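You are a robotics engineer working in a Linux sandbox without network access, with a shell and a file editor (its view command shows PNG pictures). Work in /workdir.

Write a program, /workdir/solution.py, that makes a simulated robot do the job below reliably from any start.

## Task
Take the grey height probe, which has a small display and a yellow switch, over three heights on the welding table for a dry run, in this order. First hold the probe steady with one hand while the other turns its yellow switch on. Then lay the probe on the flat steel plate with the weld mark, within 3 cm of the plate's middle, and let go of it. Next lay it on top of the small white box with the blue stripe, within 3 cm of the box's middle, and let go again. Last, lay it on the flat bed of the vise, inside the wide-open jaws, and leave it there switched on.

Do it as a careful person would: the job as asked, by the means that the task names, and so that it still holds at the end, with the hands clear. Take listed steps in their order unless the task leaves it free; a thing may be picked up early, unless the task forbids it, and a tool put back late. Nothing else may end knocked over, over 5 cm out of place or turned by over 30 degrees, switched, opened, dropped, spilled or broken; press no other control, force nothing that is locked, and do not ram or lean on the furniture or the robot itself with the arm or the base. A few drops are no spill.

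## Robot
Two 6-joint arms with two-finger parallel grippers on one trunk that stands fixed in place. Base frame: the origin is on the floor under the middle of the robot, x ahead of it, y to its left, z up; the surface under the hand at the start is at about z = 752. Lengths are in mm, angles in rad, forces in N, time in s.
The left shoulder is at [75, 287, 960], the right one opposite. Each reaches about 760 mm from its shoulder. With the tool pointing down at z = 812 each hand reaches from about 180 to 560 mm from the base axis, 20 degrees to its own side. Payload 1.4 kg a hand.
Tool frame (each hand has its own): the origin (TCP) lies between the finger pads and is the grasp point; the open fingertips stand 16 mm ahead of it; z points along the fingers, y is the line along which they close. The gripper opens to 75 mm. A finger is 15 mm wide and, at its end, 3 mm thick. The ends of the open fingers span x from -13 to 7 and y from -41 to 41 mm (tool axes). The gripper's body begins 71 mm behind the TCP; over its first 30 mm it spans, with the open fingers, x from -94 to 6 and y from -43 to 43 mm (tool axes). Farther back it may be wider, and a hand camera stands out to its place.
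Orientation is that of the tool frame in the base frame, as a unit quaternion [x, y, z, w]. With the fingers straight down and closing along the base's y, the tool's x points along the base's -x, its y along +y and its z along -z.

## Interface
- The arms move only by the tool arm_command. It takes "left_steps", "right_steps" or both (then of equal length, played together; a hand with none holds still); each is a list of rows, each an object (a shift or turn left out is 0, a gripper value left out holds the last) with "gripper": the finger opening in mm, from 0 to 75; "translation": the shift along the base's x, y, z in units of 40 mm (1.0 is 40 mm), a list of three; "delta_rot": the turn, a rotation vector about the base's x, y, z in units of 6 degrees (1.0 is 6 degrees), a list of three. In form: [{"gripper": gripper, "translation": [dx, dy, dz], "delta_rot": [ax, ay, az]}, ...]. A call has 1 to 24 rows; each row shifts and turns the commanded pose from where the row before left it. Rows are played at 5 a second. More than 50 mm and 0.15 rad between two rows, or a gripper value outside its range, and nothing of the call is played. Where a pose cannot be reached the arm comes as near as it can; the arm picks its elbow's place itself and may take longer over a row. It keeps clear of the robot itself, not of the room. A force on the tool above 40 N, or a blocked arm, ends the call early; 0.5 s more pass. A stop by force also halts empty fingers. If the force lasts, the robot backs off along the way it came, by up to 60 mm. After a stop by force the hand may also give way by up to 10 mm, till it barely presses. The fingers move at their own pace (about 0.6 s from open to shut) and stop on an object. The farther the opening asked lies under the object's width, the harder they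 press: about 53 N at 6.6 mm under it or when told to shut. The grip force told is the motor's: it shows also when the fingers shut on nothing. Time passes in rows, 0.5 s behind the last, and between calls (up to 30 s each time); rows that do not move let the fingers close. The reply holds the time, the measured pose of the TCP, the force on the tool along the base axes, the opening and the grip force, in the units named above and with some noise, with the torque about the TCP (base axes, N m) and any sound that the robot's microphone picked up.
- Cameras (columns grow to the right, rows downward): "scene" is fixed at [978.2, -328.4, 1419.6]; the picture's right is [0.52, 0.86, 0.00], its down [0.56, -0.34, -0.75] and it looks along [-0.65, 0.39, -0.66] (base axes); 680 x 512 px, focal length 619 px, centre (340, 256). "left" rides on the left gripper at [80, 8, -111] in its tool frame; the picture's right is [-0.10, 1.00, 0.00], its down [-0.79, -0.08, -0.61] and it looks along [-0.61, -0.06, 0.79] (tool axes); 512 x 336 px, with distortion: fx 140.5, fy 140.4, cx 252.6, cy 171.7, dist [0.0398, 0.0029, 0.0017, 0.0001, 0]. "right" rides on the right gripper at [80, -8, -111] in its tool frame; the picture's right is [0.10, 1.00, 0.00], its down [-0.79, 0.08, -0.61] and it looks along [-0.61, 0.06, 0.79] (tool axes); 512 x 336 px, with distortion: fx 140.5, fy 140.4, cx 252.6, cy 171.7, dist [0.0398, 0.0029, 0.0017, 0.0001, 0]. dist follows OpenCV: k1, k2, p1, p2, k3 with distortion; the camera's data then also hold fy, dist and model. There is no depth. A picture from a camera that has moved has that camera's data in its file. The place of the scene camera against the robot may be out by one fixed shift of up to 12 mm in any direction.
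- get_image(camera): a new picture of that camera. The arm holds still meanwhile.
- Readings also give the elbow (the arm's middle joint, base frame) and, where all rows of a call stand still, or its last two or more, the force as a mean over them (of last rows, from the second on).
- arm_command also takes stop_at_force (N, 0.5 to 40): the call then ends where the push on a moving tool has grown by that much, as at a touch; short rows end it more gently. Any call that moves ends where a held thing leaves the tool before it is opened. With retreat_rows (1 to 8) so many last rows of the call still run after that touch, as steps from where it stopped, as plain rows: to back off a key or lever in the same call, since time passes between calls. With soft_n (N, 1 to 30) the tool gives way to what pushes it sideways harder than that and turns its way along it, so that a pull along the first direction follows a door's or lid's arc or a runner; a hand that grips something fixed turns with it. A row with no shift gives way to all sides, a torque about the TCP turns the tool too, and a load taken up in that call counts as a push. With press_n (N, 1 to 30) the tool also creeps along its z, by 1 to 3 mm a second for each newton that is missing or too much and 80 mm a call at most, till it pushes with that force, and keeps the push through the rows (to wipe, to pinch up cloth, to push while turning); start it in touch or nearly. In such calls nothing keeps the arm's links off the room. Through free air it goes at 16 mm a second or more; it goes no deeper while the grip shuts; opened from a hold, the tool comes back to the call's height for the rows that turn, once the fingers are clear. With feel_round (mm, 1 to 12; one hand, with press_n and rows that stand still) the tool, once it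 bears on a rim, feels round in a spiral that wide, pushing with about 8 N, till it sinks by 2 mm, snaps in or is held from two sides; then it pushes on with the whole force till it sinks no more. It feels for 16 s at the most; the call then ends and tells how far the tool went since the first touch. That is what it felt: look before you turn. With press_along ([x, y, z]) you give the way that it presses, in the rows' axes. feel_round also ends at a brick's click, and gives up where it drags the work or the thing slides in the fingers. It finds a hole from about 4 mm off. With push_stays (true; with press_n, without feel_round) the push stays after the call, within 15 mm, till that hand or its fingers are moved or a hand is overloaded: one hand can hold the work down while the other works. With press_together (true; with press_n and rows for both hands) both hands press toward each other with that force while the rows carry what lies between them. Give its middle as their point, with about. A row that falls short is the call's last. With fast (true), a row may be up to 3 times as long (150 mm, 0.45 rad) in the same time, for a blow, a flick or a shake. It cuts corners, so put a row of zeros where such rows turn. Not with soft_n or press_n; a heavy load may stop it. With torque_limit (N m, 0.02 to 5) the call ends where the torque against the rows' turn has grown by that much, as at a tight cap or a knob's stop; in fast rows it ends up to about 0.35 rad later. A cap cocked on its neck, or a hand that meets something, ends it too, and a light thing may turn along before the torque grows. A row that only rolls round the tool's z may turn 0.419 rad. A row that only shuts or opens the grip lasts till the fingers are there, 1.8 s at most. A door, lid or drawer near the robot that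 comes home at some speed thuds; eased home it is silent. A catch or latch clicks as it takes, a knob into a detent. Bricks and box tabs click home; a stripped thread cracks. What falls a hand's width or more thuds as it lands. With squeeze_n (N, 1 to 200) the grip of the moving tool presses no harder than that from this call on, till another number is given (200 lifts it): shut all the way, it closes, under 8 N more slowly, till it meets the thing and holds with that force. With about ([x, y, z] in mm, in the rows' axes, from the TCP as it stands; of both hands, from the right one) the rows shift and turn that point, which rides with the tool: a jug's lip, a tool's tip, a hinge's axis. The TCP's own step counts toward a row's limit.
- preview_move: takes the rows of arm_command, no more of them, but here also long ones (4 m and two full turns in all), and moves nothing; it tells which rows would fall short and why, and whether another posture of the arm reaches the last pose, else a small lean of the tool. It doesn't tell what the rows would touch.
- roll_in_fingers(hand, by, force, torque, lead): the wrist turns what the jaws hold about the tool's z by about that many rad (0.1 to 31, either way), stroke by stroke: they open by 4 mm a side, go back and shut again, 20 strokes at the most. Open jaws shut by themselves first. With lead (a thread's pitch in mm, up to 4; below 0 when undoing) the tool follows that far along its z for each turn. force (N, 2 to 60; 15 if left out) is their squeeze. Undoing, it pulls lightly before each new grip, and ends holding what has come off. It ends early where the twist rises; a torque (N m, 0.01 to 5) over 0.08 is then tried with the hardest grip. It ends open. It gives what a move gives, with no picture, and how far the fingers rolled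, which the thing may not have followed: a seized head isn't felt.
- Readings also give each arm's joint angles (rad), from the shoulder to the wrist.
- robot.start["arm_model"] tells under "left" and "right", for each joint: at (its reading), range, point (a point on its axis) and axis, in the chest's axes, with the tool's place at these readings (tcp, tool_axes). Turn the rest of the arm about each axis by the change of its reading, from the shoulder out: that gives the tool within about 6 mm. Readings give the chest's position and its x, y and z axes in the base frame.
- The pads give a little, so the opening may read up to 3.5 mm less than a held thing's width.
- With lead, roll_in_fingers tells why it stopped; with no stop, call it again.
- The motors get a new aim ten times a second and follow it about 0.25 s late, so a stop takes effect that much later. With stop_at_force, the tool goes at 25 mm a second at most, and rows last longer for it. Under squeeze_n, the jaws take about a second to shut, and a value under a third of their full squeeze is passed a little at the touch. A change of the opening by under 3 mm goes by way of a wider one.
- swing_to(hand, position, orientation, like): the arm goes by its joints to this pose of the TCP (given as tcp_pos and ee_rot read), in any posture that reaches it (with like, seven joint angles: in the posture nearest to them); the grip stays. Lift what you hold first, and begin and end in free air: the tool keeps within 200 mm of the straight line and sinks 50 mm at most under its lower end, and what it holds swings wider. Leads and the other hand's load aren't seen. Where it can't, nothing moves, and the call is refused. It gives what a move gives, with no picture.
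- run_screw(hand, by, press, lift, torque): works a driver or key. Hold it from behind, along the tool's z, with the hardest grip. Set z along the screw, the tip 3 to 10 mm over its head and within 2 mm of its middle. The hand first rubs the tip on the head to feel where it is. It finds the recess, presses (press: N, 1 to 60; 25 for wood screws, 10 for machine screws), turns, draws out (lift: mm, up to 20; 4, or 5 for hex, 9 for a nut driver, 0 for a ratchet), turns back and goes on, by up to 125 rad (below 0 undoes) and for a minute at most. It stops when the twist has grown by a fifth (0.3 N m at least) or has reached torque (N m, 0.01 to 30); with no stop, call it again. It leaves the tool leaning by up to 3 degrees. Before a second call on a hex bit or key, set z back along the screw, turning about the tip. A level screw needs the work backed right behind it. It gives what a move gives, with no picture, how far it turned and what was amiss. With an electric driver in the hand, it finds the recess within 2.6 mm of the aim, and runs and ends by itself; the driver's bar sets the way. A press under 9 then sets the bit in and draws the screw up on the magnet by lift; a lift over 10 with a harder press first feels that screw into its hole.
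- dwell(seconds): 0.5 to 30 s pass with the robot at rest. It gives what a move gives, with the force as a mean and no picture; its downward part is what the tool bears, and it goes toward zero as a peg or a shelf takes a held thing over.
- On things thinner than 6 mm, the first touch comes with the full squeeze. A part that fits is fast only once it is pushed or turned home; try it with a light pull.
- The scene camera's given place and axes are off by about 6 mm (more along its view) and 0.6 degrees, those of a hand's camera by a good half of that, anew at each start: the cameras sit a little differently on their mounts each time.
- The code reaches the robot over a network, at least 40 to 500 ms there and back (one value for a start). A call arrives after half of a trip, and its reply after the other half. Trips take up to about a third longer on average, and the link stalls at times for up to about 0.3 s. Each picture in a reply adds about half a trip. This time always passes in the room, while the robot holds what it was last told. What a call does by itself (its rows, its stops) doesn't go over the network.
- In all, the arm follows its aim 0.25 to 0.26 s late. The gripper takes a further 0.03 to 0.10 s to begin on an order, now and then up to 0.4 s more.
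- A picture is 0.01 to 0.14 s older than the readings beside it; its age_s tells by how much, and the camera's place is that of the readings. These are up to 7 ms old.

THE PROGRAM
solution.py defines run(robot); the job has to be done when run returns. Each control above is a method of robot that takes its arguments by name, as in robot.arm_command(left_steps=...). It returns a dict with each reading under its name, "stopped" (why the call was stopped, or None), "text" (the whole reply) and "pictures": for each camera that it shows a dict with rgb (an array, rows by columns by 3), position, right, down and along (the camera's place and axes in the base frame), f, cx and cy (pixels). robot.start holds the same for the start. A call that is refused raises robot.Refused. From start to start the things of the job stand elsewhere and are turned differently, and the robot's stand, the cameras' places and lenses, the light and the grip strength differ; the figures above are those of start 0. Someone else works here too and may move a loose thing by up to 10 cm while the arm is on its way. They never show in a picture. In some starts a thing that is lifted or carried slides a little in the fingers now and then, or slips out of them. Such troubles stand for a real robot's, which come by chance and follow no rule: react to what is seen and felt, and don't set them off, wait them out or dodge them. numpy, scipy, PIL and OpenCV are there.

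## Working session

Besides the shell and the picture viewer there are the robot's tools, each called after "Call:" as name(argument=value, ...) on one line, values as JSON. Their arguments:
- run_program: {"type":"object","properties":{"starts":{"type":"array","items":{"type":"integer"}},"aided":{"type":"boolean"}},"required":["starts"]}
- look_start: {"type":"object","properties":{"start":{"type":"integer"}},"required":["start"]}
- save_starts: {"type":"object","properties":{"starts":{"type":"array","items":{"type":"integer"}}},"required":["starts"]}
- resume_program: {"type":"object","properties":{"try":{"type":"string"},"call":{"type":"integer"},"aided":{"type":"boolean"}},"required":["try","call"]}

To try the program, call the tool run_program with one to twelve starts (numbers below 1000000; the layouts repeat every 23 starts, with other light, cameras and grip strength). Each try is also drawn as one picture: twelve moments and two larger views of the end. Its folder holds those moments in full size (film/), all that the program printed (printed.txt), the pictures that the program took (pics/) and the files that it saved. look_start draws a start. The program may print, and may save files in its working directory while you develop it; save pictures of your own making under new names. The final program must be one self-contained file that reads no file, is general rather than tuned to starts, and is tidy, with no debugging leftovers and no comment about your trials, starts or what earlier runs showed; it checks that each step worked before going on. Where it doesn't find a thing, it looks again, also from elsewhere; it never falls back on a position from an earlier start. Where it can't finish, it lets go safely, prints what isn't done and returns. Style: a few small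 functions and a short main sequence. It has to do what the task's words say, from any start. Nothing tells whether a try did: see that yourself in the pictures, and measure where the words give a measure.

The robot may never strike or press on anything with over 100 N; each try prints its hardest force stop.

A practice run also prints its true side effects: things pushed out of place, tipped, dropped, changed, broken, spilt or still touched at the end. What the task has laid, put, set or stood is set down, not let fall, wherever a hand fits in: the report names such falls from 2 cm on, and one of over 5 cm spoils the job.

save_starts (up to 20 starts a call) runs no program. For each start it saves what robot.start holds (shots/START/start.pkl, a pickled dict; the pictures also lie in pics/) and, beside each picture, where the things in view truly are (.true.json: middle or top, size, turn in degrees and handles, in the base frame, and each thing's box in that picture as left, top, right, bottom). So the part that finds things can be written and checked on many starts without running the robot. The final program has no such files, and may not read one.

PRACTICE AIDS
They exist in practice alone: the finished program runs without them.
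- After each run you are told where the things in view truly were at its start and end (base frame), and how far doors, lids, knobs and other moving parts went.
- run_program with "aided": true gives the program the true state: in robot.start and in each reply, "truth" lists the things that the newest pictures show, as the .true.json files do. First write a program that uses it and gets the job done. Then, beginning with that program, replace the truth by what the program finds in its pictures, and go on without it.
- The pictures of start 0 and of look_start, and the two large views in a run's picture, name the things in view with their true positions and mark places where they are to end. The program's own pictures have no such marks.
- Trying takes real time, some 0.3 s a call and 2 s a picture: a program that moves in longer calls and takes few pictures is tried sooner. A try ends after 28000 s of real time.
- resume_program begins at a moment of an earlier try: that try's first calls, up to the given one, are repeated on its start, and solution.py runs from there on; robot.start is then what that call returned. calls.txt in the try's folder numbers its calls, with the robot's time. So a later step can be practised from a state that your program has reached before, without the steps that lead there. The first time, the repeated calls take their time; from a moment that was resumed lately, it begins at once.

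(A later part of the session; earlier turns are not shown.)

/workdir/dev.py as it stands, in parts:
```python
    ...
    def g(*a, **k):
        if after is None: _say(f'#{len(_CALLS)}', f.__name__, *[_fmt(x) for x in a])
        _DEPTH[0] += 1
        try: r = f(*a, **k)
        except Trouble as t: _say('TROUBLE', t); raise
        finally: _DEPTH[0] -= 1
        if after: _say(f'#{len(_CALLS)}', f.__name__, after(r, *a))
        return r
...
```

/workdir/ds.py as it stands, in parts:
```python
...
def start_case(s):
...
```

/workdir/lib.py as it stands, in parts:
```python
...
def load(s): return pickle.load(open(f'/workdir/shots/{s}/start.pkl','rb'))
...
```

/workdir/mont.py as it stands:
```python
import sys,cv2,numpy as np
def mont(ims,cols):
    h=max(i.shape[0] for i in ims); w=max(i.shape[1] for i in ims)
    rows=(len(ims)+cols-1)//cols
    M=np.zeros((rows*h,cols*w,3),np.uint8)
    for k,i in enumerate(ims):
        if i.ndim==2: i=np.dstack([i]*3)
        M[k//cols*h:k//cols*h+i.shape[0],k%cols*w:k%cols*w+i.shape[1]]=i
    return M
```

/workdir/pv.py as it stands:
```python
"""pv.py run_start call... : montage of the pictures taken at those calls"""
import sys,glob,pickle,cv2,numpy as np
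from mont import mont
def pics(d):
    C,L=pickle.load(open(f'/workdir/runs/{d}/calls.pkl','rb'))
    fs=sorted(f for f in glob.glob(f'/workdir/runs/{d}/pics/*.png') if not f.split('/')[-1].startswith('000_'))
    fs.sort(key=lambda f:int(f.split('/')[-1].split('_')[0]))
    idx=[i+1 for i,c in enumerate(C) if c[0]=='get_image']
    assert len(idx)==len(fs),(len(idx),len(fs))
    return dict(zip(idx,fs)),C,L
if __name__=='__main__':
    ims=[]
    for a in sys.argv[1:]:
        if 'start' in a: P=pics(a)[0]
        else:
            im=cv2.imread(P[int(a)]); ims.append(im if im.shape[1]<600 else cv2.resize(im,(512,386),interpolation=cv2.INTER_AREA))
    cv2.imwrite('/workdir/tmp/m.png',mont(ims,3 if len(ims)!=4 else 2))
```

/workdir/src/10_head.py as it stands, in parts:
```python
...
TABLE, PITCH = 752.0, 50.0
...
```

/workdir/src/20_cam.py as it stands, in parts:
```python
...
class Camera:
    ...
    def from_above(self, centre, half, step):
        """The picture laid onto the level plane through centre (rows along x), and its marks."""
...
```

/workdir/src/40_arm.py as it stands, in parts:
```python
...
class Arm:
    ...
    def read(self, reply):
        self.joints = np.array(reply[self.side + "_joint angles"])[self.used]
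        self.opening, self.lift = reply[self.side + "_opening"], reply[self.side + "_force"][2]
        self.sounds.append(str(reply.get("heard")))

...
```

Call:
run_program(starts=[62,63,64,65,66,67,68,69], aided=true)

```text
start 62: the program ran to its end; ended at 683 s after 286 calls; force stops 0; side effects: none; picture: runs/020_start62/film.png
truly, at the start (base frame, mm): laser height probe middle [382.0, 87.0, 767.0], turned 0.0 degrees; probe switch middle [326.0, 87.0, 789.0], turned to -0.0 degrees (shut 0.0, open 60.0); weld test plate middle [264.0, -59.0, 758.0], turned -33.0 degrees; nozzle box middle [375.0, -214.0, 777.0], turned -15.0 degrees; vise bed top [556.0, -41.0, 802.0], turned -90.0 degrees; vise jaw middle [556.0, -135.0, 822.0], slid to 30.0 (shut -70.0, open 36.0); clear spatter guard middle [483.0, -269.0, 787.0], turned -96.0 degrees; pendant enabling button middle [555.0, 295.0, 796.0], slid to -0.0 (shut 0.0, open 3.0); machine vise middle [556.0, -99.0, 798.0], turned -90.0 degrees; pendant stop button middle [610.0, 271.0, 836.0], slid to 0.0 (shut 0.0, open 6.0); RUN key middle [538.0, 384.0, 812.0], slid to -0.0 (shut 0.0, open 2.0); HOLD key middle [521.0, 406.0, 812.0], slid to -0.0 (shut 0.0, open 2.0); GAS key middle [503.0, 429.0, 812.0], slid to -0.0 (shut 0.0, open 2.0); CLEAR key middle [486.0, 451.0, 812.0], slid to -0.0 (shut 0.0, open 2.0); vise screw middle [556.0, -313.0, 821.0], turned to 2700.0 degrees (shut 0.0, open 360.0); SPEED key middle [561.0, 402.0, 812.0], slid to -0.0 (shut 0.0, open 2.0)
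truly, at the end (base frame, mm): laser height probe middle [559.0, -52.0, 817.0], turned 1.0 degrees; probe switch middle [504.0, -53.0, 839.0], turned to 60.0 degrees (shut 0.0, open 60.0); weld test plate middle [264.0, -59.0, 758.0], turned -33.0 degrees; nozzle box middle [375.0, -214.0, 777.0], turned -15.0 degrees; vise bed top [556.0, -41.0, 802.0], turned -90.0 degrees; CLEAR key middle [486.0, 451.0, 812.0], slid to -0.0 (shut 0.0, open 2.0); GAS key middle [503.0, 429.0, 812.0], slid to -0.0 (shut 0.0, open 2.0); HOLD key middle [521.0, 406.0, 812.0], slid to -0.0 (shut 0.0, open 2.0); HOME key middle [509.0, 469.0, 812.0], slid to -0.0 (shut 0.0, open 2.0); clear spatter guard middle [483.0, -269.0, 787.0], turned -96.0 degrees; DEL key middle [526.0, 447.0, 812.0], slid to -0.0 (shut 0.0, open 2.0); RUN key middle [538.0, 384.0, 812.0], slid to -0.0 (shut 0.0, open 2.0); REC key middle [544.0, 424.0, 812.0], slid to -0.0 (shut 0.0, open 2.0); Z plus key middle [532.0, 487.0, 812.0], slid to -0.0 (shut 0.0, open 2.0); vise screw middle [556.0, -313.0, 821.0], turned to 2700.0 degrees (shut 0.0, open 360.0); SPEED key middle [561.0, 402.0, 812.0], slid to -0.0 (shut 0.0, open 2.0)
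truly, parts that move: probe switch turns from 0 (shut) to 60 (open) degrees: -0 at the start, -0 to 60 on the way, 60 at the end; vise jaw slides from -70 (shut) to 36 (open) mm: 30 at the start, 30 to 30 on the way, 30 at the end; pendant enabling button slides from 0 (shut) to 3 (open) mm: -0 at the start, -0 to -0 on the way, -0 at the end; pendant stop button slides from 0 (shut) to 6 (open) mm: 0 at the start, 0 to 0 on the way, 0 at the end; RUN key slides from 0 (shut) to 2 (open) mm: -0 at the start, -0 to -0 on the way, -0 at the end; HOLD key slides from 0 (shut) to 2 (open) mm: -0 at the start, -0 to -0 on the way, -0 at the end; GAS key slides from 0 (shut) to 2 (open) mm: -0 at the start, -0 to -0 on the way, -0 at the end; CLEAR key slides from 0 (shut) to 2 (open) mm: -0 at the start, -0 to -0 on the way, -0 at the end

start 63: the program ran to its end; ended at 605 s after 292 calls; force stops 0; side effects: none; picture: runs/020_start63/film.png
truly, at the start (base frame, mm): laser height probe middle [516.0, -39.0, 767.0], turned 0.0 degrees; probe switch middle [461.0, -39.0, 789.0], turned to -0.0 degrees (shut 0.0, open 60.0); weld test plate middle [348.0, -195.0, 758.0], turned -34.0 degrees; nozzle box middle [436.0, -416.0, 777.0], turned -28.0 degrees; vise bed top [645.0, -182.0, 802.0], turned -90.0 degrees; clear spatter guard middle [572.0, -410.0, 787.0], turned -96.0 degrees; GAS key middle [553.0, 479.0, 812.0], slid to -0.0 (shut 0.0, open 2.0); CLEAR key middle [536.0, 501.0, 812.0], slid to -0.0 (shut 0.0, open 2.0); HOLD key middle [571.0, 456.0, 812.0], slid to -0.0 (shut 0.0, open 2.0); pendant enabling button middle [605.0, 345.0, 796.0], slid to -0.0 (shut 0.0, open 3.0); RUN key middle [588.0, 434.0, 812.0], slid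 to -0.0 (shut 0.0, open 2.0); vise jaw middle [645.0, -276.0, 822.0], slid to 30.0 (shut -70.0, open 36.0); DEL key middle [576.0, 497.0, 812.0], slid to -0.0 (shut 0.0, open 2.0); HOME key middle [559.0, 519.0, 812.0], slid to -0.0 (shut 0.0, open 2.0); REC key middle [594.0, 474.0, 812.0], slid to -0.0 (shut 0.0, open 2.0); pendant stop button middle [661.0, 321.0, 836.0], slid to 0.0 (shut 0.0, open 6.0)
truly, at the end (base frame, mm): laser height probe middle [650.0, -195.0, 817.0], turned -179.0 degrees; probe switch middle [706.0, -195.0, 839.0], turned to 60.0 degrees (shut 0.0, open 60.0); weld test plate middle [348.0, -195.0, 758.0], turned -34.0 degrees; nozzle box middle [436.0, -416.0, 777.0], turned -28.0 degrees; vise bed top [645.0, -182.0, 802.0], turned -90.0 degrees; CLEAR key middle [536.0, 501.0, 812.0], slid to -0.0 (shut 0.0, open 2.0); GAS key middle [553.0, 479.0, 812.0], slid to -0.0 (shut 0.0, open 2.0); clear spatter guard middle [572.0, -410.0, 787.0], turned -96.0 degrees; HOLD key middle [571.0, 456.0, 812.0], slid to -0.0 (shut 0.0, open 2.0); RUN key middle [588.0, 434.0, 812.0], slid to -0.0 (shut 0.0, open 2.0); HOME key middle [559.0, 519.0, 812.0], slid to -0.0 (shut 0.0, open 2.0); DEL key middle [576.0, 497.0, 812.0], slid to -0.0 (shut 0.0, open 2.0); REC key middle [594.0, 474.0, 812.0], slid to -0.0 (shut 0.0, open 2.0); pendant enabling button middle [605.0, 345.0, 796.0], slid to -0.0 (shut 0.0, open 3.0); SPEED key middle [611.0, 452.0, 812.0], slid to -0.0 (shut 0.0, open 2.0); Z plus key middle [582.0, 537.0, 812.0], slid to -0.0 (shut 0.0, open 2.0)
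truly, parts that move: probe switch turns from 0 (shut) to 60 (open) degrees: -0 at the start, -0 to 60 on the way, 60 at the end; GAS key slides from 0 (shut) to 2 (open) mm: -0 at the start, -0 to -0 on the way, -0 at the end; CLEAR key slides from 0 (shut) to 2 (open) mm: -0 at the start, -0 to -0 on the way, -0 at the end; HOLD key slides from 0 (shut) to 2 (open) mm: -0 at the start, -0 to -0 on the way, -0 at the end; pendant enabling button slides from 0 (shut) to 3 (open) mm: -0 at the start, -0 to -0 on the way, -0 at the end; RUN key slides from 0 (shut) to 2 (open) mm: -0 at the start, -0 to -0 on the way, -0 at the end; vise jaw slides from -70 (shut) to 36 (open) mm: 30 at the start, 30 to 30 on the way, 30 at the end; DEL key slides from 0 (shut) to 2 (open) mm: -0 at the start, -0 to -0 on the way, -0 at the end

start 64: the program ran to its end; ended at 582 s after 266 calls; force stops 0; side effects: none; picture: runs/020_start64/film.png
truly, at the start (base frame, mm): laser height probe middle [607.0, 276.0, 767.0], turned 0.0 degrees; probe switch middle [552.0, 276.0, 789.0], turned to -0.0 degrees (shut 0.0, open 60.0); weld test plate middle [292.0, 186.0, 758.0], turned 103.0 degrees; nozzle box middle [397.0, -232.0, 777.0], turned 59.0 degrees; vise bed top [617.0, 59.0, 802.0], turned -90.0 degrees; clear spatter guard middle [544.0, -169.0, 787.0], turned -96.0 degrees; vise screw middle [617.0, -213.0, 821.0], turned to 2700.0 degrees (shut 0.0, open 360.0); pendant enabling button middle [505.0, 395.0, 796.0], slid to -0.0 (shut 0.0, open 3.0); vise jaw middle [617.0, -35.0, 822.0], slid to 30.0 (shut -70.0, open 36.0); pendant stop button middle [560.0, 371.0, 836.0], slid to 0.0 (shut 0.0, open 6.0); RUN key middle [488.0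, 484.0, 812.0], slid to -0.0 (shut 0.0, open 2.0); HOLD key middle [471.0, 506.0, 812.0], slid to -0.0 (shut 0.0, open 2.0); GAS key middle [453.0, 529.0, 812.0], slid to -0.0 (shut 0.0, open 2.0); CLEAR key middle [436.0, 551.0, 812.0], slid to -0.0 (shut 0.0, open 2.0); machine vise middle [617.0, 1.0, 798.0], turned -90.0 degrees; SPEED key middle [511.0, 502.0, 812.0], slid to -0.0 (shut 0.0, open 2.0)
truly, at the end (base frame, mm): laser height probe middle [624.0, 42.0, 817.0], turned 1.0 degrees; probe switch middle [569.0, 42.0, 839.0], turned to 60.0 degrees (shut 0.0, open 60.0); weld test plate middle [292.0, 186.0, 758.0], turned 103.0 degrees; nozzle box middle [397.0, -232.0, 777.0], turned 59.0 degrees; vise bed top [617.0, 59.0, 802.0], turned -90.0 degrees; HOLD key middle [471.0, 506.0, 812.0], slid to -0.0 (shut 0.0, open 2.0); GAS key middle [453.0, 529.0, 812.0], slid to -0.0 (shut 0.0, open 2.0); RUN key middle [488.0, 484.0, 812.0], slid to -0.0 (shut 0.0, open 2.0); CLEAR key middle [436.0, 551.0, 812.0], slid to -0.0 (shut 0.0, open 2.0); pendant enabling button middle [505.0, 395.0, 796.0], slid to -0.0 (shut 0.0, open 3.0); REC key middle [494.0, 524.0, 812.0], slid to -0.0 (shut 0.0, open 2.0); DEL key middle [476.0, 547.0, 812.0], slid to -0.0 (shut 0.0, open 2.0); SPEED key middle [511.0, 502.0, 812.0], slid to -0.0 (shut 0.0, open 2.0); HOME key middle [459.0, 569.0, 812.0], slid to -0.0 (shut 0.0, open 2.0); pendant stop button middle [560.0, 371.0, 836.0], slid to 0.0 (shut 0.0, open 6.0); X plus key middle [517.0, 542.0, 812.0], slid to -0.0 (shut 0.0, open 2.0)
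truly, parts that move: probe switch turns from 0 (shut) to 60 (open) degrees: -0 at the start, -0 to 60 on the way, 60 at the end; vise screw turns from 0 (shut) to 360 (open) degrees: 2700 at the start, 2700 to 2700 on the way, 2700 at the end; pendant enabling button slides from 0 (shut) to 3 (open) mm: -0 at the start, -0 to -0 on the way, -0 at the end; vise jaw slides from -70 (shut) to 36 (open) mm: 30 at the start, 30 to 30 on the way, 30 at the end; pendant stop button slides from 0 (shut) to 6 (open) mm: 0 at the start, 0 to 0 on the way, 0 at the end; RUN key slides from 0 (shut) to 2 (open) mm: -0 at the start, -0 to -0 on the way, -0 at the end; HOLD key slides from 0 (shut) to 2 (open) mm: -0 at the start, -0 to -0 on the way, -0 at the end; GAS key slides from 0 (shut) to 2 (open) mm: -0 at the start, -0 to -0 on the way, -0 at the end

start 65: the program ran to its end; ended at 533 s after 269 calls; force stops 0; side effects: none; picture: runs/020_start65/film.png
truly, at the start (base frame, mm): laser height probe middle [569.0, 151.0, 767.0], turned 0.0 degrees; probe switch middle [514.0, 151.0, 789.0], turned to -0.0 degrees (shut 0.0, open 60.0); weld test plate middle [370.0, 122.0, 758.0], turned -80.0 degrees; nozzle box middle [369.0, -248.0, 777.0], turned 8.0 degrees; vise bed top [645.0, 44.0, 802.0], turned -90.0 degrees; clear spatter guard middle [572.0, -184.0, 787.0], turned -96.0 degrees; pendant enabling button middle [605.0, 295.0, 796.0], slid to -0.0 (shut 0.0, open 3.0); HOLD key middle [571.0, 406.0, 812.0], slid to -0.0 (shut 0.0, open 2.0); GAS key middle [553.0, 429.0, 812.0], slid to -0.0 (shut 0.0, open 2.0); RUN key middle [588.0, 384.0, 812.0], slid to -0.0 (shut 0.0, open 2.0); CLEAR key middle [536.0, 451.0,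 812.0], slid to -0.0 (shut 0.0, open 2.0); pendant stop button middle [660.0, 271.0, 836.0], slid to 0.0 (shut 0.0, open 6.0); vise jaw middle [645.0, -50.0, 822.0], slid to 30.0 (shut -70.0, open 36.0); REC key middle [594.0, 424.0, 812.0], slid to -0.0 (shut 0.0, open 2.0); DEL key middle [576.0, 447.0, 812.0], slid to -0.0 (shut 0.0, open 2.0); SPEED key middle [611.0, 402.0, 812.0], slid to -0.0 (shut 0.0, open 2.0)
truly, at the end (base frame, mm): laser height probe middle [651.0, 27.0, 817.0], turned 180.0 degrees; probe switch middle [707.0, 27.0, 839.0], turned to 60.0 degrees (shut 0.0, open 60.0); weld test plate middle [370.0, 122.0, 758.0], turned -80.0 degrees; nozzle box middle [369.0, -248.0, 777.0], turned 8.0 degrees; vise bed top [645.0, 44.0, 802.0], turned -90.0 degrees; CLEAR key middle [536.0, 451.0, 812.0], slid to -0.0 (shut 0.0, open 2.0); GAS key middle [553.0, 429.0, 812.0], slid to -0.0 (shut 0.0, open 2.0); HOLD key middle [571.0, 406.0, 812.0], slid to -0.0 (shut 0.0, open 2.0); HOME key middle [559.0, 469.0, 812.0], slid to -0.0 (shut 0.0, open 2.0); DEL key middle [576.0, 447.0, 812.0], slid to -0.0 (shut 0.0, open 2.0); RUN key middle [588.0, 384.0, 812.0], slid to -0.0 (shut 0.0, open 2.0); REC key middle [594.0, 424.0, 812.0], slid to -0.0 (shut 0.0, open 2.0); Z plus key middle [581.0, 487.0, 812.0], slid to -0.0 (shut 0.0, open 2.0); Y plus key middle [599.0, 465.0, 812.0], slid to -0.0 (shut 0.0, open 2.0); SPEED key middle [611.0, 402.0, 812.0], slid to -0.0 (shut 0.0, open 2.0); pendant enabling button middle [605.0, 295.0, 796.0], slid to -0.0 (shut 0.0, open 3.0)
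truly, parts that move: probe switch turns from 0 (shut) to 60 (open) degrees: -0 at the start, -0 to 60 on the way, 60 at the end; pendant enabling button slides from 0 (shut) to 3 (open) mm: -0 at the start, -0 to -0 on the way, -0 at the end; HOLD key slides from 0 (shut) to 2 (open) mm: -0 at the start, -0 to -0 on the way, -0 at the end; GAS key slides from 0 (shut) to 2 (open) mm: -0 at the start, -0 to -0 on the way, -0 at the end; RUN key slides from 0 (shut) to 2 (open) mm: -0 at the start, -0 to -0 on the way, -0 at the end; CLEAR key slides from 0 (shut) to 2 (open) mm: -0 at the start, -0 to -0 on the way, -0 at the end; pendant stop button slides from 0 (shut) to 6 (open) mm: 0 at the start, 0 to 0 on the way, 0 at the end; vise jaw slides from -70 (shut) to 36 (open) mm: 30 at the start, 30 to 30 on the way, 30 at the end

start 66: the program ran to its end; ended at 579 s after 273 calls; force stops 0; side effects: none; picture: runs/020_start66/film.png
truly, at the start (base frame, mm): laser height probe middle [698.0, 180.0, 767.0], turned 0.0 degrees; probe switch middle [642.0, 180.0, 789.0], turned to -0.0 degrees (shut 0.0, open 60.0); weld test plate middle [431.0, -19.0, 758.0], turned -161.0 degrees; nozzle box middle [460.0, -222.0, 777.0], turned -28.0 degrees; vise bed top [645.0, -39.0, 802.0], turned -90.0 degrees; clear spatter guard middle [572.0, -267.0, 787.0], turned -96.0 degrees; vise jaw middle [645.0, -133.0, 822.0], slid to 30.0 (shut -70.0, open 36.0)
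truly, at the end (base frame, mm): laser height probe middle [655.0, -49.0, 817.0], turned 1.0 degrees; probe switch middle [599.0, -50.0, 839.0], turned to 60.0 degrees (shut 0.0, open 60.0); weld test plate middle [431.0, -19.0, 758.0], turned -161.0 degrees; nozzle box middle [460.0, -222.0, 777.0], turned -28.0 degrees; vise bed top [645.0, -39.0, 802.0], turned -90.0 degrees; CLEAR key middle [536.0, 551.0, 812.0], slid to -0.0 (shut 0.0, open 2.0); GAS key middle [553.0, 529.0, 812.0], slid to -0.0 (shut 0.0, open 2.0); HOLD key middle [571.0, 506.0, 812.0], slid to -0.0 (shut 0.0, open 2.0); clear spatter guard middle [572.0, -267.0, 787.0], turned -96.0 degrees; RUN key middle [589.0, 484.0, 812.0], slid to -0.0 (shut 0.0, open 2.0); pendant enabling button middle [605.0, 395.0, 796.0], slid to -0.0 (shut 0.0, open 3.0); HOME key middle [559.0, 569.0, 812.0], slid to -0.0 (shut 0.0, open 2.0); DEL key middle [576.0, 547.0, 812.0], slid to -0.0 (shut 0.0, open 2.0); REC key middle [594.0, 524.0, 812.0], slid to -0.0 (shut 0.0, open 2.0); SPEED key middle [611.0, 502.0, 812.0], slid to -0.0 (shut 0.0, open 2.0); Z plus key middle [582.0, 587.0, 812.0], slid to -0.0 (shut 0.0, open 2.0)
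truly, parts that move: probe switch turns from 0 (shut) to 60 (open) degrees: -0 at the start, -0 to 60 on the way, 60 at the end; vise jaw slides from -70 (shut) to 36 (open) mm: 30 at the start, 30 to 30 on the way, 30 at the end; pendant enabling button slides from 0 (shut) to 3 (open) mm: -0 at the start, -0 to -0 on the way, -0 at the end; pendant stop button slides from 0 (shut) to 6 (open) mm: 0 at the start, 0 to 0 on the way, 0 at the end; RUN key slides from 0 (shut) to 2 (open) mm: -0 at the start, -0 to -0 on the way, -0 at the end; HOLD key slides from 0 (shut) to 2 (open) mm: -0 at the start, -0 to -0 on the way, -0 at the end; GAS key slides from 0 (shut) to 2 (open) mm: -0 at the start, -0 to -0 on the way, -0 at the end; SPEED key slides from 0 (shut) to 2 (open) mm: -0 at the start, -0 to -0 on the way, -0 at the end

start 67: the program ran to its end; ended at 529 s after 264 calls; force stops 0; side effects: none; picture: runs/020_start67/film.png
truly, at the start (base frame, mm): laser height probe middle [486.0, -20.0, 767.0], turned 0.0 degrees; probe switch middle [431.0, -20.0, 789.0], turned to -0.0 degrees (shut 0.0, open 60.0); weld test plate middle [263.0, -260.0, 758.0], turned -164.0 degrees; nozzle box middle [421.0, -354.0, 777.0], turned 144.0 degrees; vise bed top [595.0, -210.0, 802.0], turned -90.0 degrees; CLEAR key middle [486.0, 451.0, 812.0], slid to -0.0 (shut 0.0, open 2.0); GAS key middle [503.0, 429.0, 812.0], slid to -0.0 (shut 0.0, open 2.0); HOLD key middle [521.0, 406.0, 812.0], slid to -0.0 (shut 0.0, open 2.0); RUN key middle [538.0, 384.0, 812.0], slid to -0.0 (shut 0.0, open 2.0); pendant enabling button middle [555.0, 295.0, 796.0], slid to -0.0 (shut 0.0, open 3.0); HOME key middle [509.0, 469.0, 812.0],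 slid to -0.0 (shut 0.0, open 2.0); DEL key middle [526.0, 447.0, 812.0], slid to -0.0 (shut 0.0, open 2.0); REC key middle [544.0, 424.0, 812.0], slid to -0.0 (shut 0.0, open 2.0); SPEED key middle [561.0, 402.0, 812.0], slid to -0.0 (shut 0.0, open 2.0); pendant stop button middle [610.0, 271.0, 836.0], slid to 0.0 (shut 0.0, open 6.0); vise jaw middle [595.0, -304.0, 822.0], slid to 30.0 (shut -70.0, open 36.0)
truly, at the end (base frame, mm): laser height probe middle [598.0, -226.0, 817.0], turned -180.0 degrees; probe switch middle [654.0, -225.0, 839.0], turned to 60.0 degrees (shut 0.0, open 60.0); weld test plate middle [263.0, -260.0, 758.0], turned -164.0 degrees; nozzle box middle [421.0, -354.0, 777.0], turned 144.0 degrees; CLEAR key middle [486.0, 451.0, 812.0], slid to -0.0 (shut 0.0, open 2.0); GAS key middle [503.0, 429.0, 812.0], slid to -0.0 (shut 0.0, open 2.0); HOLD key middle [521.0, 406.0, 812.0], slid to -0.0 (shut 0.0, open 2.0); HOME key middle [509.0, 469.0, 812.0], slid to -0.0 (shut 0.0, open 2.0); DEL key middle [526.0, 447.0, 812.0], slid to -0.0 (shut 0.0, open 2.0); RUN key middle [538.0, 384.0, 812.0], slid to -0.0 (shut 0.0, open 2.0); clear spatter guard middle [522.0, -438.0, 787.0], turned -96.0 degrees; REC key middle [544.0, 424.0, 812.0], slid to -0.0 (shut 0.0, open 2.0); Z plus key middle [532.0, 487.0, 812.0], slid to -0.0 (shut 0.0, open 2.0); SPEED key middle [561.0, 402.0, 812.0], slid to -0.0 (shut 0.0, open 2.0); Y plus key middle [549.0, 464.0, 812.0], slid to -0.0 (shut 0.0, open 2.0); X plus key middle [567.0, 442.0, 812.0], slid to -0.0 (shut 0.0, open 2.0)
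truly, parts that move: probe switch turns from 0 (shut) to 60 (open) degrees: -0 at the start, -0 to 60 on the way, 60 at the end; CLEAR key slides from 0 (shut) to 2 (open) mm: -0 at the start, -0 to -0 on the way, -0 at the end; GAS key slides from 0 (shut) to 2 (open) mm: -0 at the start, -0 to -0 on the way, -0 at the end; HOLD key slides from 0 (shut) to 2 (open) mm: -0 at the start, -0 to -0 on the way, -0 at the end; RUN key slides from 0 (shut) to 2 (open) mm: -0 at the start, -0 to -0 on the way, -0 at the end; pendant enabling button slides from 0 (shut) to 3 (open) mm: -0 at the start, -0 to -0 on the way, -0 at the end; HOME key slides from 0 (shut) to 2 (open) mm: -0 at the start, -0 to -0 on the way, -0 at the end; DEL key slides from 0 (shut) to 2 (open) mm: -0 at the start, -0 to -0 on the way, -0 at the end

start 68: the program ran to its end; ended at 545 s after 278 calls; force stops 0; side effects: none; picture: runs/020_start68/film.png
truly, at the start (base frame, mm): laser height probe middle [705.0, 37.0, 767.0], turned 0.0 degrees; probe switch middle [649.0, 37.0, 789.0], turned to -0.0 degrees (shut 0.0, open 60.0); weld test plate middle [356.0, -83.0, 758.0], turned 20.0 degrees; nozzle box middle [397.0, -268.0, 777.0], turned -127.0 degrees; vise bed top [645.0, -139.0, 802.0], turned -90.0 degrees; clear spatter guard middle [572.0, -367.0, 787.0], turned -96.0 degrees; vise jaw middle [645.0, -233.0, 822.0], slid to 30.0 (shut -70.0, open 36.0); machine vise middle [645.0, -197.0, 798.0], turned -90.0 degrees
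truly, at the end (base frame, mm): laser height probe middle [656.0, -151.0, 817.0], turned 0.0 degrees; probe switch middle [601.0, -151.0, 839.0], turned to 60.0 degrees (shut 0.0, open 60.0); weld test plate middle [356.0, -83.0, 758.0], turned 20.0 degrees; nozzle box middle [397.0, -268.0, 777.0], turned -127.0 degrees; vise bed top [645.0, -139.0, 802.0], turned -90.0 degrees; CLEAR key middle [536.0, 501.0, 812.0], slid to -0.0 (shut 0.0, open 2.0); GAS key middle [553.0, 479.0, 812.0], slid to -0.0 (shut 0.0, open 2.0); clear spatter guard middle [572.0, -367.0, 787.0], turned -96.0 degrees; HOLD key middle [571.0, 456.0, 812.0], slid to -0.0 (shut 0.0, open 2.0); HOME key middle [559.0, 519.0, 812.0], slid to -0.0 (shut 0.0, open 2.0); RUN key middle [588.0, 434.0, 812.0], slid to -0.0 (shut 0.0, open 2.0); DEL key middle [576.0, 497.0, 812.0], slid to -0.0 (shut 0.0, open 2.0); REC key middle [594.0, 474.0, 812.0], slid to -0.0 (shut 0.0, open 2.0); pendant enabling button middle [605.0, 345.0, 796.0], slid to -0.0 (shut 0.0, open 3.0); SPEED key middle [611.0, 452.0, 812.0], slid to -0.0 (shut 0.0, open 2.0); Z plus key middle [582.0, 537.0, 812.0], slid to -0.0 (shut 0.0, open 2.0)
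truly, parts that move: probe switch turns from 0 (shut) to 60 (open) degrees: -0 at the start, -0 to 60 on the way, 60 at the end; vise jaw slides from -70 (shut) to 36 (open) mm: 30 at the start, 30 to 30 on the way, 30 at the end; pendant enabling button slides from 0 (shut) to 3 (open) mm: -0 at the start, -0 to -0 on the way, -0 at the end; pendant stop button slides from 0 (shut) to 6 (open) mm: 0 at the start, 0 to 0 on the way, 0 at the end; RUN key slides from 0 (shut) to 2 (open) mm: -0 at the start, -0 to -0 on the way, -0 at the end; HOLD key slides from 0 (shut) to 2 (open) mm: -0 at the start, -0 to -0 on the way, -0 at the end; GAS key slides from 0 (shut) to 2 (open) mm: -0 at the start, -0 to -0 on the way, -0 at the end; SPEED key slides from 0 (shut) to 2 (open) mm: -0 at the start, -0 to -0 on the way, -0 at the end

start 69: the program ran to its end; ended at 560 s after 273 calls; force stops 0; side effects: none; picture: runs/020_start69/film.png
truly, at the start (base frame, mm): laser height probe middle [643.0, 39.0, 767.0], turned 0.0 degrees; probe switch middle [587.0, 39.0, 789.0], turned to -0.0 degrees (shut 0.0, open 60.0); weld test plate middle [363.0, 63.0, 758.0], turned -136.0 degrees; nozzle box middle [341.0, -147.0, 777.0], turned -84.0 degrees; vise bed top [645.0, -75.0, 802.0], turned -90.0 degrees; pendant enabling button middle [605.0, 345.0, 796.0], slid to -0.0 (shut 0.0, open 3.0); pendant stop button middle [661.0, 321.0, 836.0], slid to 0.0 (shut 0.0, open 6.0); clear spatter guard middle [572.0, -303.0, 787.0], turned -96.0 degrees; vise jaw middle [645.0, -169.0, 822.0], slid to 30.0 (shut -70.0, open 36.0); RUN key middle [588.0, 434.0, 812.0], slid to -0.0 (shut 0.0, open 2.0)
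truly, at the end (base frame, mm): laser height probe middle [657.0, -87.0, 817.0], turned -179.0 degrees; probe switch middle [713.0, -85.0, 839.0], turned to 60.0 degrees (shut 0.0, open 60.0); weld test plate middle [363.0, 63.0, 758.0], turned -136.0 degrees; nozzle box middle [341.0, -147.0, 777.0], turned -84.0 degrees; vise bed top [645.0, -75.0, 802.0], turned -90.0 degrees; CLEAR key middle [536.0, 501.0, 812.0], slid to -0.0 (shut 0.0, open 2.0); GAS key middle [553.0, 479.0, 812.0], slid to -0.0 (shut 0.0, open 2.0); HOLD key middle [571.0, 456.0, 812.0], slid to -0.0 (shut 0.0, open 2.0); clear spatter guard middle [572.0, -303.0, 787.0], turned -96.0 degrees; RUN key middle [588.0, 434.0, 812.0], slid to -0.0 (shut 0.0, open 2.0); HOME key middle [559.0, 519.0, 812.0], slid to -0.0 (shut 0.0, open 2.0); DEL key middle [576.0, 497.0, 812.0], slid to -0.0 (shut 0.0, open 2.0); REC key middle [594.0, 474.0, 812.0], slid to -0.0 (shut 0.0, open 2.0); pendant enabling button middle [605.0, 345.0, 796.0], slid to -0.0 (shut 0.0, open 3.0); SPEED key middle [611.0, 452.0, 812.0], slid to -0.0 (shut 0.0, open 2.0); Z plus key middle [582.0, 537.0, 812.0], slid to -0.0 (shut 0.0, open 2.0)
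truly, parts that move: probe switch turns from 0 (shut) to 60 (open) degrees: -0 at the start, -0 to 60 on the way, 60 at the end; pendant enabling button slides from 0 (shut) to 3 (open) mm: -0 at the start, -0 to -0 on the way, -0 at the end; pendant stop button slides from 0 (shut) to 6 (open) mm: 0 at the start, 0 to 0 on the way, 0 at the end; vise jaw slides from -70 (shut) to 36 (open) mm: 30 at the start, 30 to 30 on the way, 30 at the end; RUN key slides from 0 (shut) to 2 (open) mm: -0 at the start, -0 to -0 on the way, -0 at the end; HOLD key slides from 0 (shut) to 2 (open) mm: -0 at the start, -0 to -0 on the way, -0 at the end; GAS key slides from 0 (shut) to 2 (open) mm: -0 at the start, -0 to -0 on the way, -0 at the end; SPEED key slides from 0 (shut) to 2 (open) mm: -0 at the start, -0 to -0 on the way, -0 at the end
```

```bash
cd /workdir; python3 tr.py 020 | sed -E 's/#[0-9]+ NOT (plate|box)\(130\); //g'; python3 rel.py 020; cat runs/020*/printed.txt; df -h /workdir | tail -1
```

```text
020_start62 SWITCH_ON; #24L0 0 0; #70R180 40 46; click; PLATE; #118L180 0 0; #140 learn left False [1.1 6.5 3.1] [-2.   1.9 -1.2] mount [-2.8 -0.9 -5.5]; #142 learn left False [1.2 6.3 5.6] [-1.7  2.4 -1.2] mount [-2.8 -0.9 -5.5]; #176 NOT probe(45); #176 NOT probe(); #187 NOT probe(45); #187 NOT probe(); BOX; #194R0 0 0; VISE; #239R 0 24 0
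020_start63 SWITCH_ON; #24L 0 50 0; #39 SLIP; !hand was stopped on its way or lost its load; SWITCH_ON; #53L 0 24 0; #102R180 40 46; click; PLATE; #150R180 12 0; BOX; #202R180 0 0; VISE; #247R180 50 24; #262 learn right False [-2.8  1.9  6.3] [-1.7 -0.4  0.6] mount [ 4.1 -1.2 -6. ]
020_start64 SWITCH_ON; #24L 0 24 0; #75R180 40 46; click; PLATE; #121L0 0 0; BOX; #170R180 24 0; VISE; #217L 0 50 24
020_start65 SWITCH_ON; #24L 0 44 12; #74R180 40 46; click; PLATE; #125L0 0 0; BOX; #176R180 24 0; VISE; #223L180 50 24
020_start66 SWITCH_ON; #24L 0 50 0; #77R180 40 46; click; PLATE; #123L0 0 0; BOX; #174R 0 0 12; VISE; #221R 0 50 24
020_start67 SWITCH_ON; #24L 0 24 0; #76R180 40 46; click; PLATE; #127R180 0 0; #147 learn right False [ 1.7  4.9 -6.2] [-3.   0.4 -0.6] mount [-2.1 -2.9 -2.6]; #149 learn right False [ 2.   5.3 -5.9] [-3.   0.6 -0.6] mount [-2.1 -2.9 -2.6]; BOX; #180R180 0 0; VISE; #222R180 24 0
020_start68 #24 guard(160) err[-16.  29.  35.] 3d s0.89 tilt0; SWITCH_ON; #24L 0 53 52; #73R180 40 46; click; PLATE; #124L0 0 0; BOX; #170R0 0 0; #184 SLIP; !hand was stopped on its way or lost its load; #192 NOT probe(45); BOX; #192R0 0 0; VISE; #235R 0 50 24
020_start69 SWITCH_ON; #24L 0 50 36; #75R180 40 46; click; PLATE; #129R180 0 0; BOX; #180R180 0 0; VISE; #225R180 50 24
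020_start62 table fall0; table fall0; plate 5 fall1; box 2 fall0; vise 3,-11 fall4 tilt5>0 Fmax 16
020_start63 table fall0; table fall0; plate 2 fall0; box 4 fall2 tilt3>0; vise 5,-13 fall1 Fmax 13
020_start64 table fall1; table fall0; plate 5 fall0; box 3 fall0; vise 7,-17 fall3 tilt3>0 Fmax 15
020_start65 table fall1; table fall0; plate 1 fall0; box 4 fall1; vise 6,-17 fall2 Fmax 10
020_start66 table fall0; table fall0; plate 2 fall0; box 2 fall0; vise 10,-10 fall3 tilt3>0 Fmax 16
020_start67 table fall1; table fall0; plate 2 fall0; box 2 fall1; vise 3,-16 fall0 Fmax 12
020_start68 table fall0; table fall0; plate 4 fall0; box 1 fall0; vise 11,-12 fall2 Fmax 14
020_start69 table fall2; table fall0; plate 2 fall0; box 3 fall1; vise 13,-10 fall4 tilt3>0 Fmax 13
/dev/vda        252G  2.7G   79G   4% /
```

```bash
cd /workdir; grep -H -A1 "learn [a-z]* False" runs/01[6-9]*/trace.txt runs/020*/trace.txt | grep learn | sed 's/runs\///; s/\/trace.txt[:-] */ /' | cut -c1-110; sed -n '/#176/,/#194/p' runs/020_start62/trace.txt | grep locate | cut -c1-150; python3 pv.py 020_start62 $(python3 - <<'E'
import pickle
C,L=pickle.load(open('/workdir/runs/020_start62/calls.pkl','rb'))
print(*[c['rgb'][0] for l in L if l[0] in(176,187) and l[1]=='probe' for c in l[3]][0:9:1][:3], *[c['rgb'][0] for l in L if l[0]==187 and l[1]=='probe' for c in l[3]][:3])
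E
)
```

```text
016_start43 #121 learn left False [0.  4.2 1.5] [-2.1  0.6 -0.2] mount [ 1.5  2.7 -0.1]
016_start43 #123 learn left True [-1.9  1.2 -1.4] [-0.4 -0.6 -0.1] mount [1.6 2.4 0.3]
016_start43 #259 learn right False [-6.1 -2.5 10.2] [-1.9  0.4  1.2] mount [ 0.9 -0.8  3. ]
016_start43 #261 learn right True [-0.1  2.6 -1.9] [-0.1  0.4  0.6] mount [ 0.8 -0.9  3. ]
017_start44 #146 learn right False [-1.4  3.9 -8.7] [-3.  -1.9 -0.2] mount [-1.1 -3.1 -0.8]
018_start57 #232 learn right False [-0.1 -8.  11.5] [-1.  -1.6 -0.2] mount [0.1 3.1 2.6]
018_start57 #234 learn right True [1.2 2.1 1.4] [-0.6  0.1 -0.1] mount [0.2 3.1 3.1]
019_start50 #134 learn left False [-2.  -0.3 -9.7] [ 0.8 -2.2 -0.1] mount [-0.6  0.4  3.8]
019_start50 #136 learn left True [-1.7 -0.2 -5.3] [ 0.8 -1.4  0.1] mount [-1.   0.6  3.5]
020_start62 #140 learn left False [1.1 6.5 3.1] [-2.   1.9 -1.2] mount [-2.8 -0.9 -5.5]
020_start62 #142 learn left False [1.2 6.3 5.6] [-1.7  2.4 -1.2] mount [-2.8 -0.9 -5.5]
020_start63 #262 learn right False [-2.8  1.9  6.3] [-1.7 -0.4  0.6] mount [ 4.1 -1.2 -6. ]
020_start63 #264 learn right True [-0.8  1.4 -1. ] [-0.1  0.3  0.2] mount [ 4.1 -1.2 -6.2]
020_start67 #147 learn right False [ 1.7  4.9 -6.2] [-3.   0.4 -0.6] mount [-2.1 -2.9 -2.6]
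020_start67 #149 learn right False [ 2.   5.3 -5.9] [-3.   0.6 -0.6] mount [-2.1 -2.9 -2.6]
        #176 locate box (130) True [ 360.6 -216.8  802. ] -15d s=1.40 TRUE [ 361.5 -216.9  777. ] -15.0 tilt 0 sw 60.0
        #176 locate probe (45) False  TRUE [255.5 -63.9 779. ] 89.0 tilt 0 sw 60.0
        #176 locate probe () False  TRUE [255.5 -63.9 779. ] 89.0 tilt 0 sw 60.0
        #187 locate box (130) False  TRUE [ 361.5 -216.9  777. ] -15.0 tilt 0 sw 60.0
        #187 locate probe (45) False  TRUE [255.5 -63.9 779. ] 89.0 tilt 0 sw 60.0
        #187 locate probe () False  TRUE [255.5 -63.9 779. ] 89.0 tilt 0 sw 60.0
        #194 locate box (130) False  TRUE [ 361.5 -216.9  777. ] -15.0 tilt 0 sw 60.0
```

View /workdir/tmp/m.png

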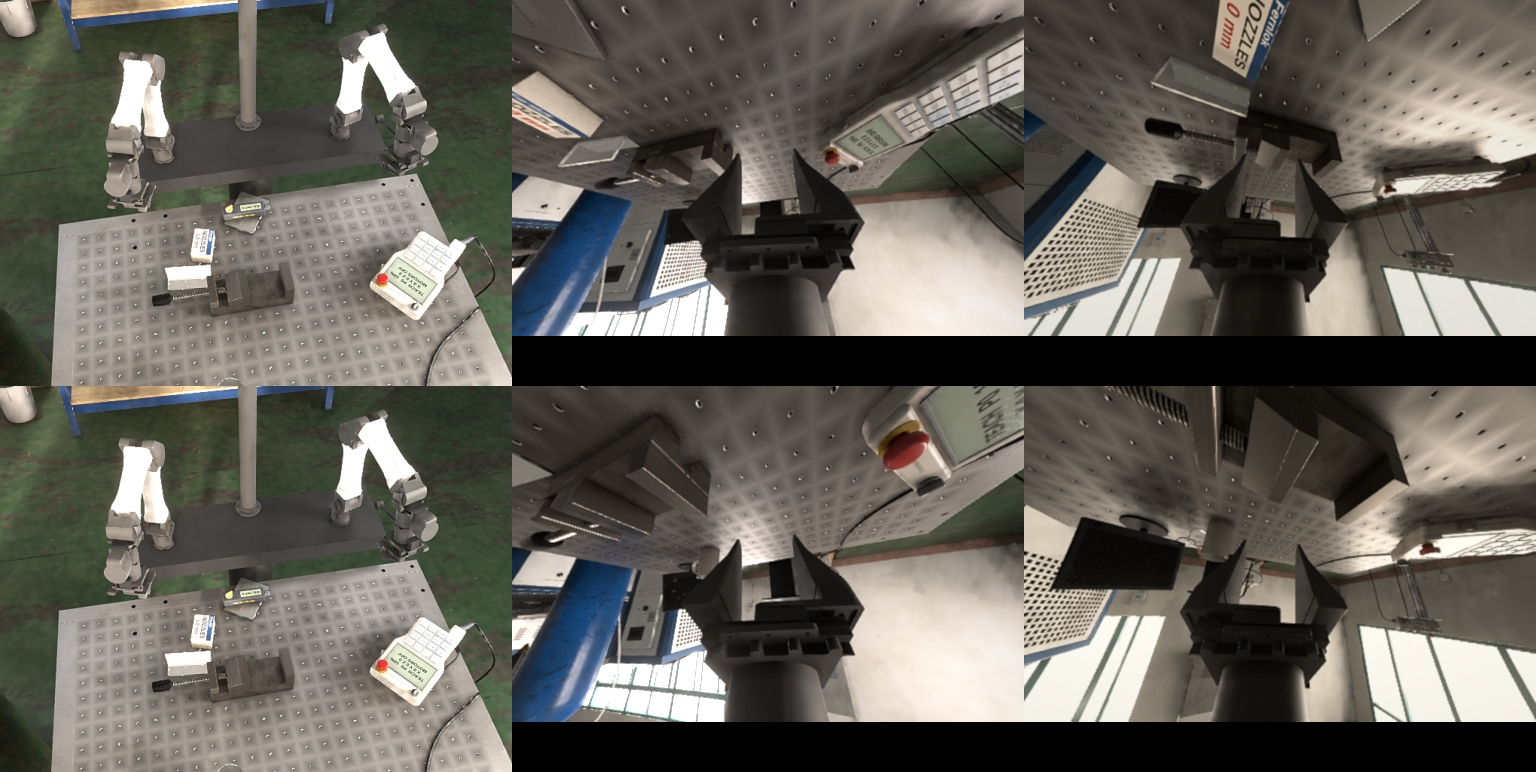

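```bash
cd /workdir; cat > tmp/c.py <<'E'
import pickle,glob,numpy as np
# least x of the TCP and of the true probe while it is held
for d in sorted(glob.glob('runs/0[12][0-9]_start*')):
    if d<'runs/017': continue
    C,_=pickle.load(open(d+'/calls.pkl','rb')); out=[]
    import re
    L=open(d+'/trace.txt').read().split('\n'); held=False
    for l in L:
        if ' grip ' in l: held='(0,)' in l and float(l.split()[-1])>30
        if 'left the tool' in l: held=False
        if held and ' route ' in l:
            c=np.array([[float(v) for v in g.split()] for g in re.findall(r'\[([^\]]*)\]',l)])
            if c[:,0].min()<262: out.append(c[:,:2].round().astype(int).tolist())
    if out: print(d[5:],out)
E
python3 tmp/c.py; cat > tmp/a.py <<'E'
import sys; sys.path.insert(0,'/workdir')
from ds import *
from mont import mont
ims=[]
for s in (2,5,16,21):
    T,cams=start_case(s); im=cams[0].from_above(np.array([300,-100,TABLE]),150,2)[0][...,::-1].copy()
    for x in (150,200,250): cv2.putText(im,str(x),(2,int((x-300)/2+150)+4),0,0.4,(0,255,255),1); cv2.line(im,(30,int((x-300)/2+150)),(40,int((x-300)/2+150)),(0,255,255))
    ims.append(im)
cv2.imwrite('tmp/m.png',mont(ims,4))
E
OMP_NUM_THREADS=1 python3 tmp/a.py
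```

```text
017_start37 [[[326, 108], [288, -12], [251, -131]], [[251, -131], [314, -175], [378, -219]]]
018_start48 [[[339, 12], [296, 11], [254, 9]], [[256, 1], [292, -72], [328, -144]], [[328, -144], [290, -163], [252, -183]], [[254, -182], [343, -4], [483, -4]]]
018_start53 [[[440, 100], [339, 58], [238, 16]], [[238, 16], [262, -20], [285, -55]]]
019_start60 [[[327, 108], [284, -19], [240, -146]], [[240, -146], [248, -188], [255, -230]]]
020_start62 [[[339, -62], [297, -62], [254, -61]], [[256, -63], [256, -133], [288, -260]]]
```

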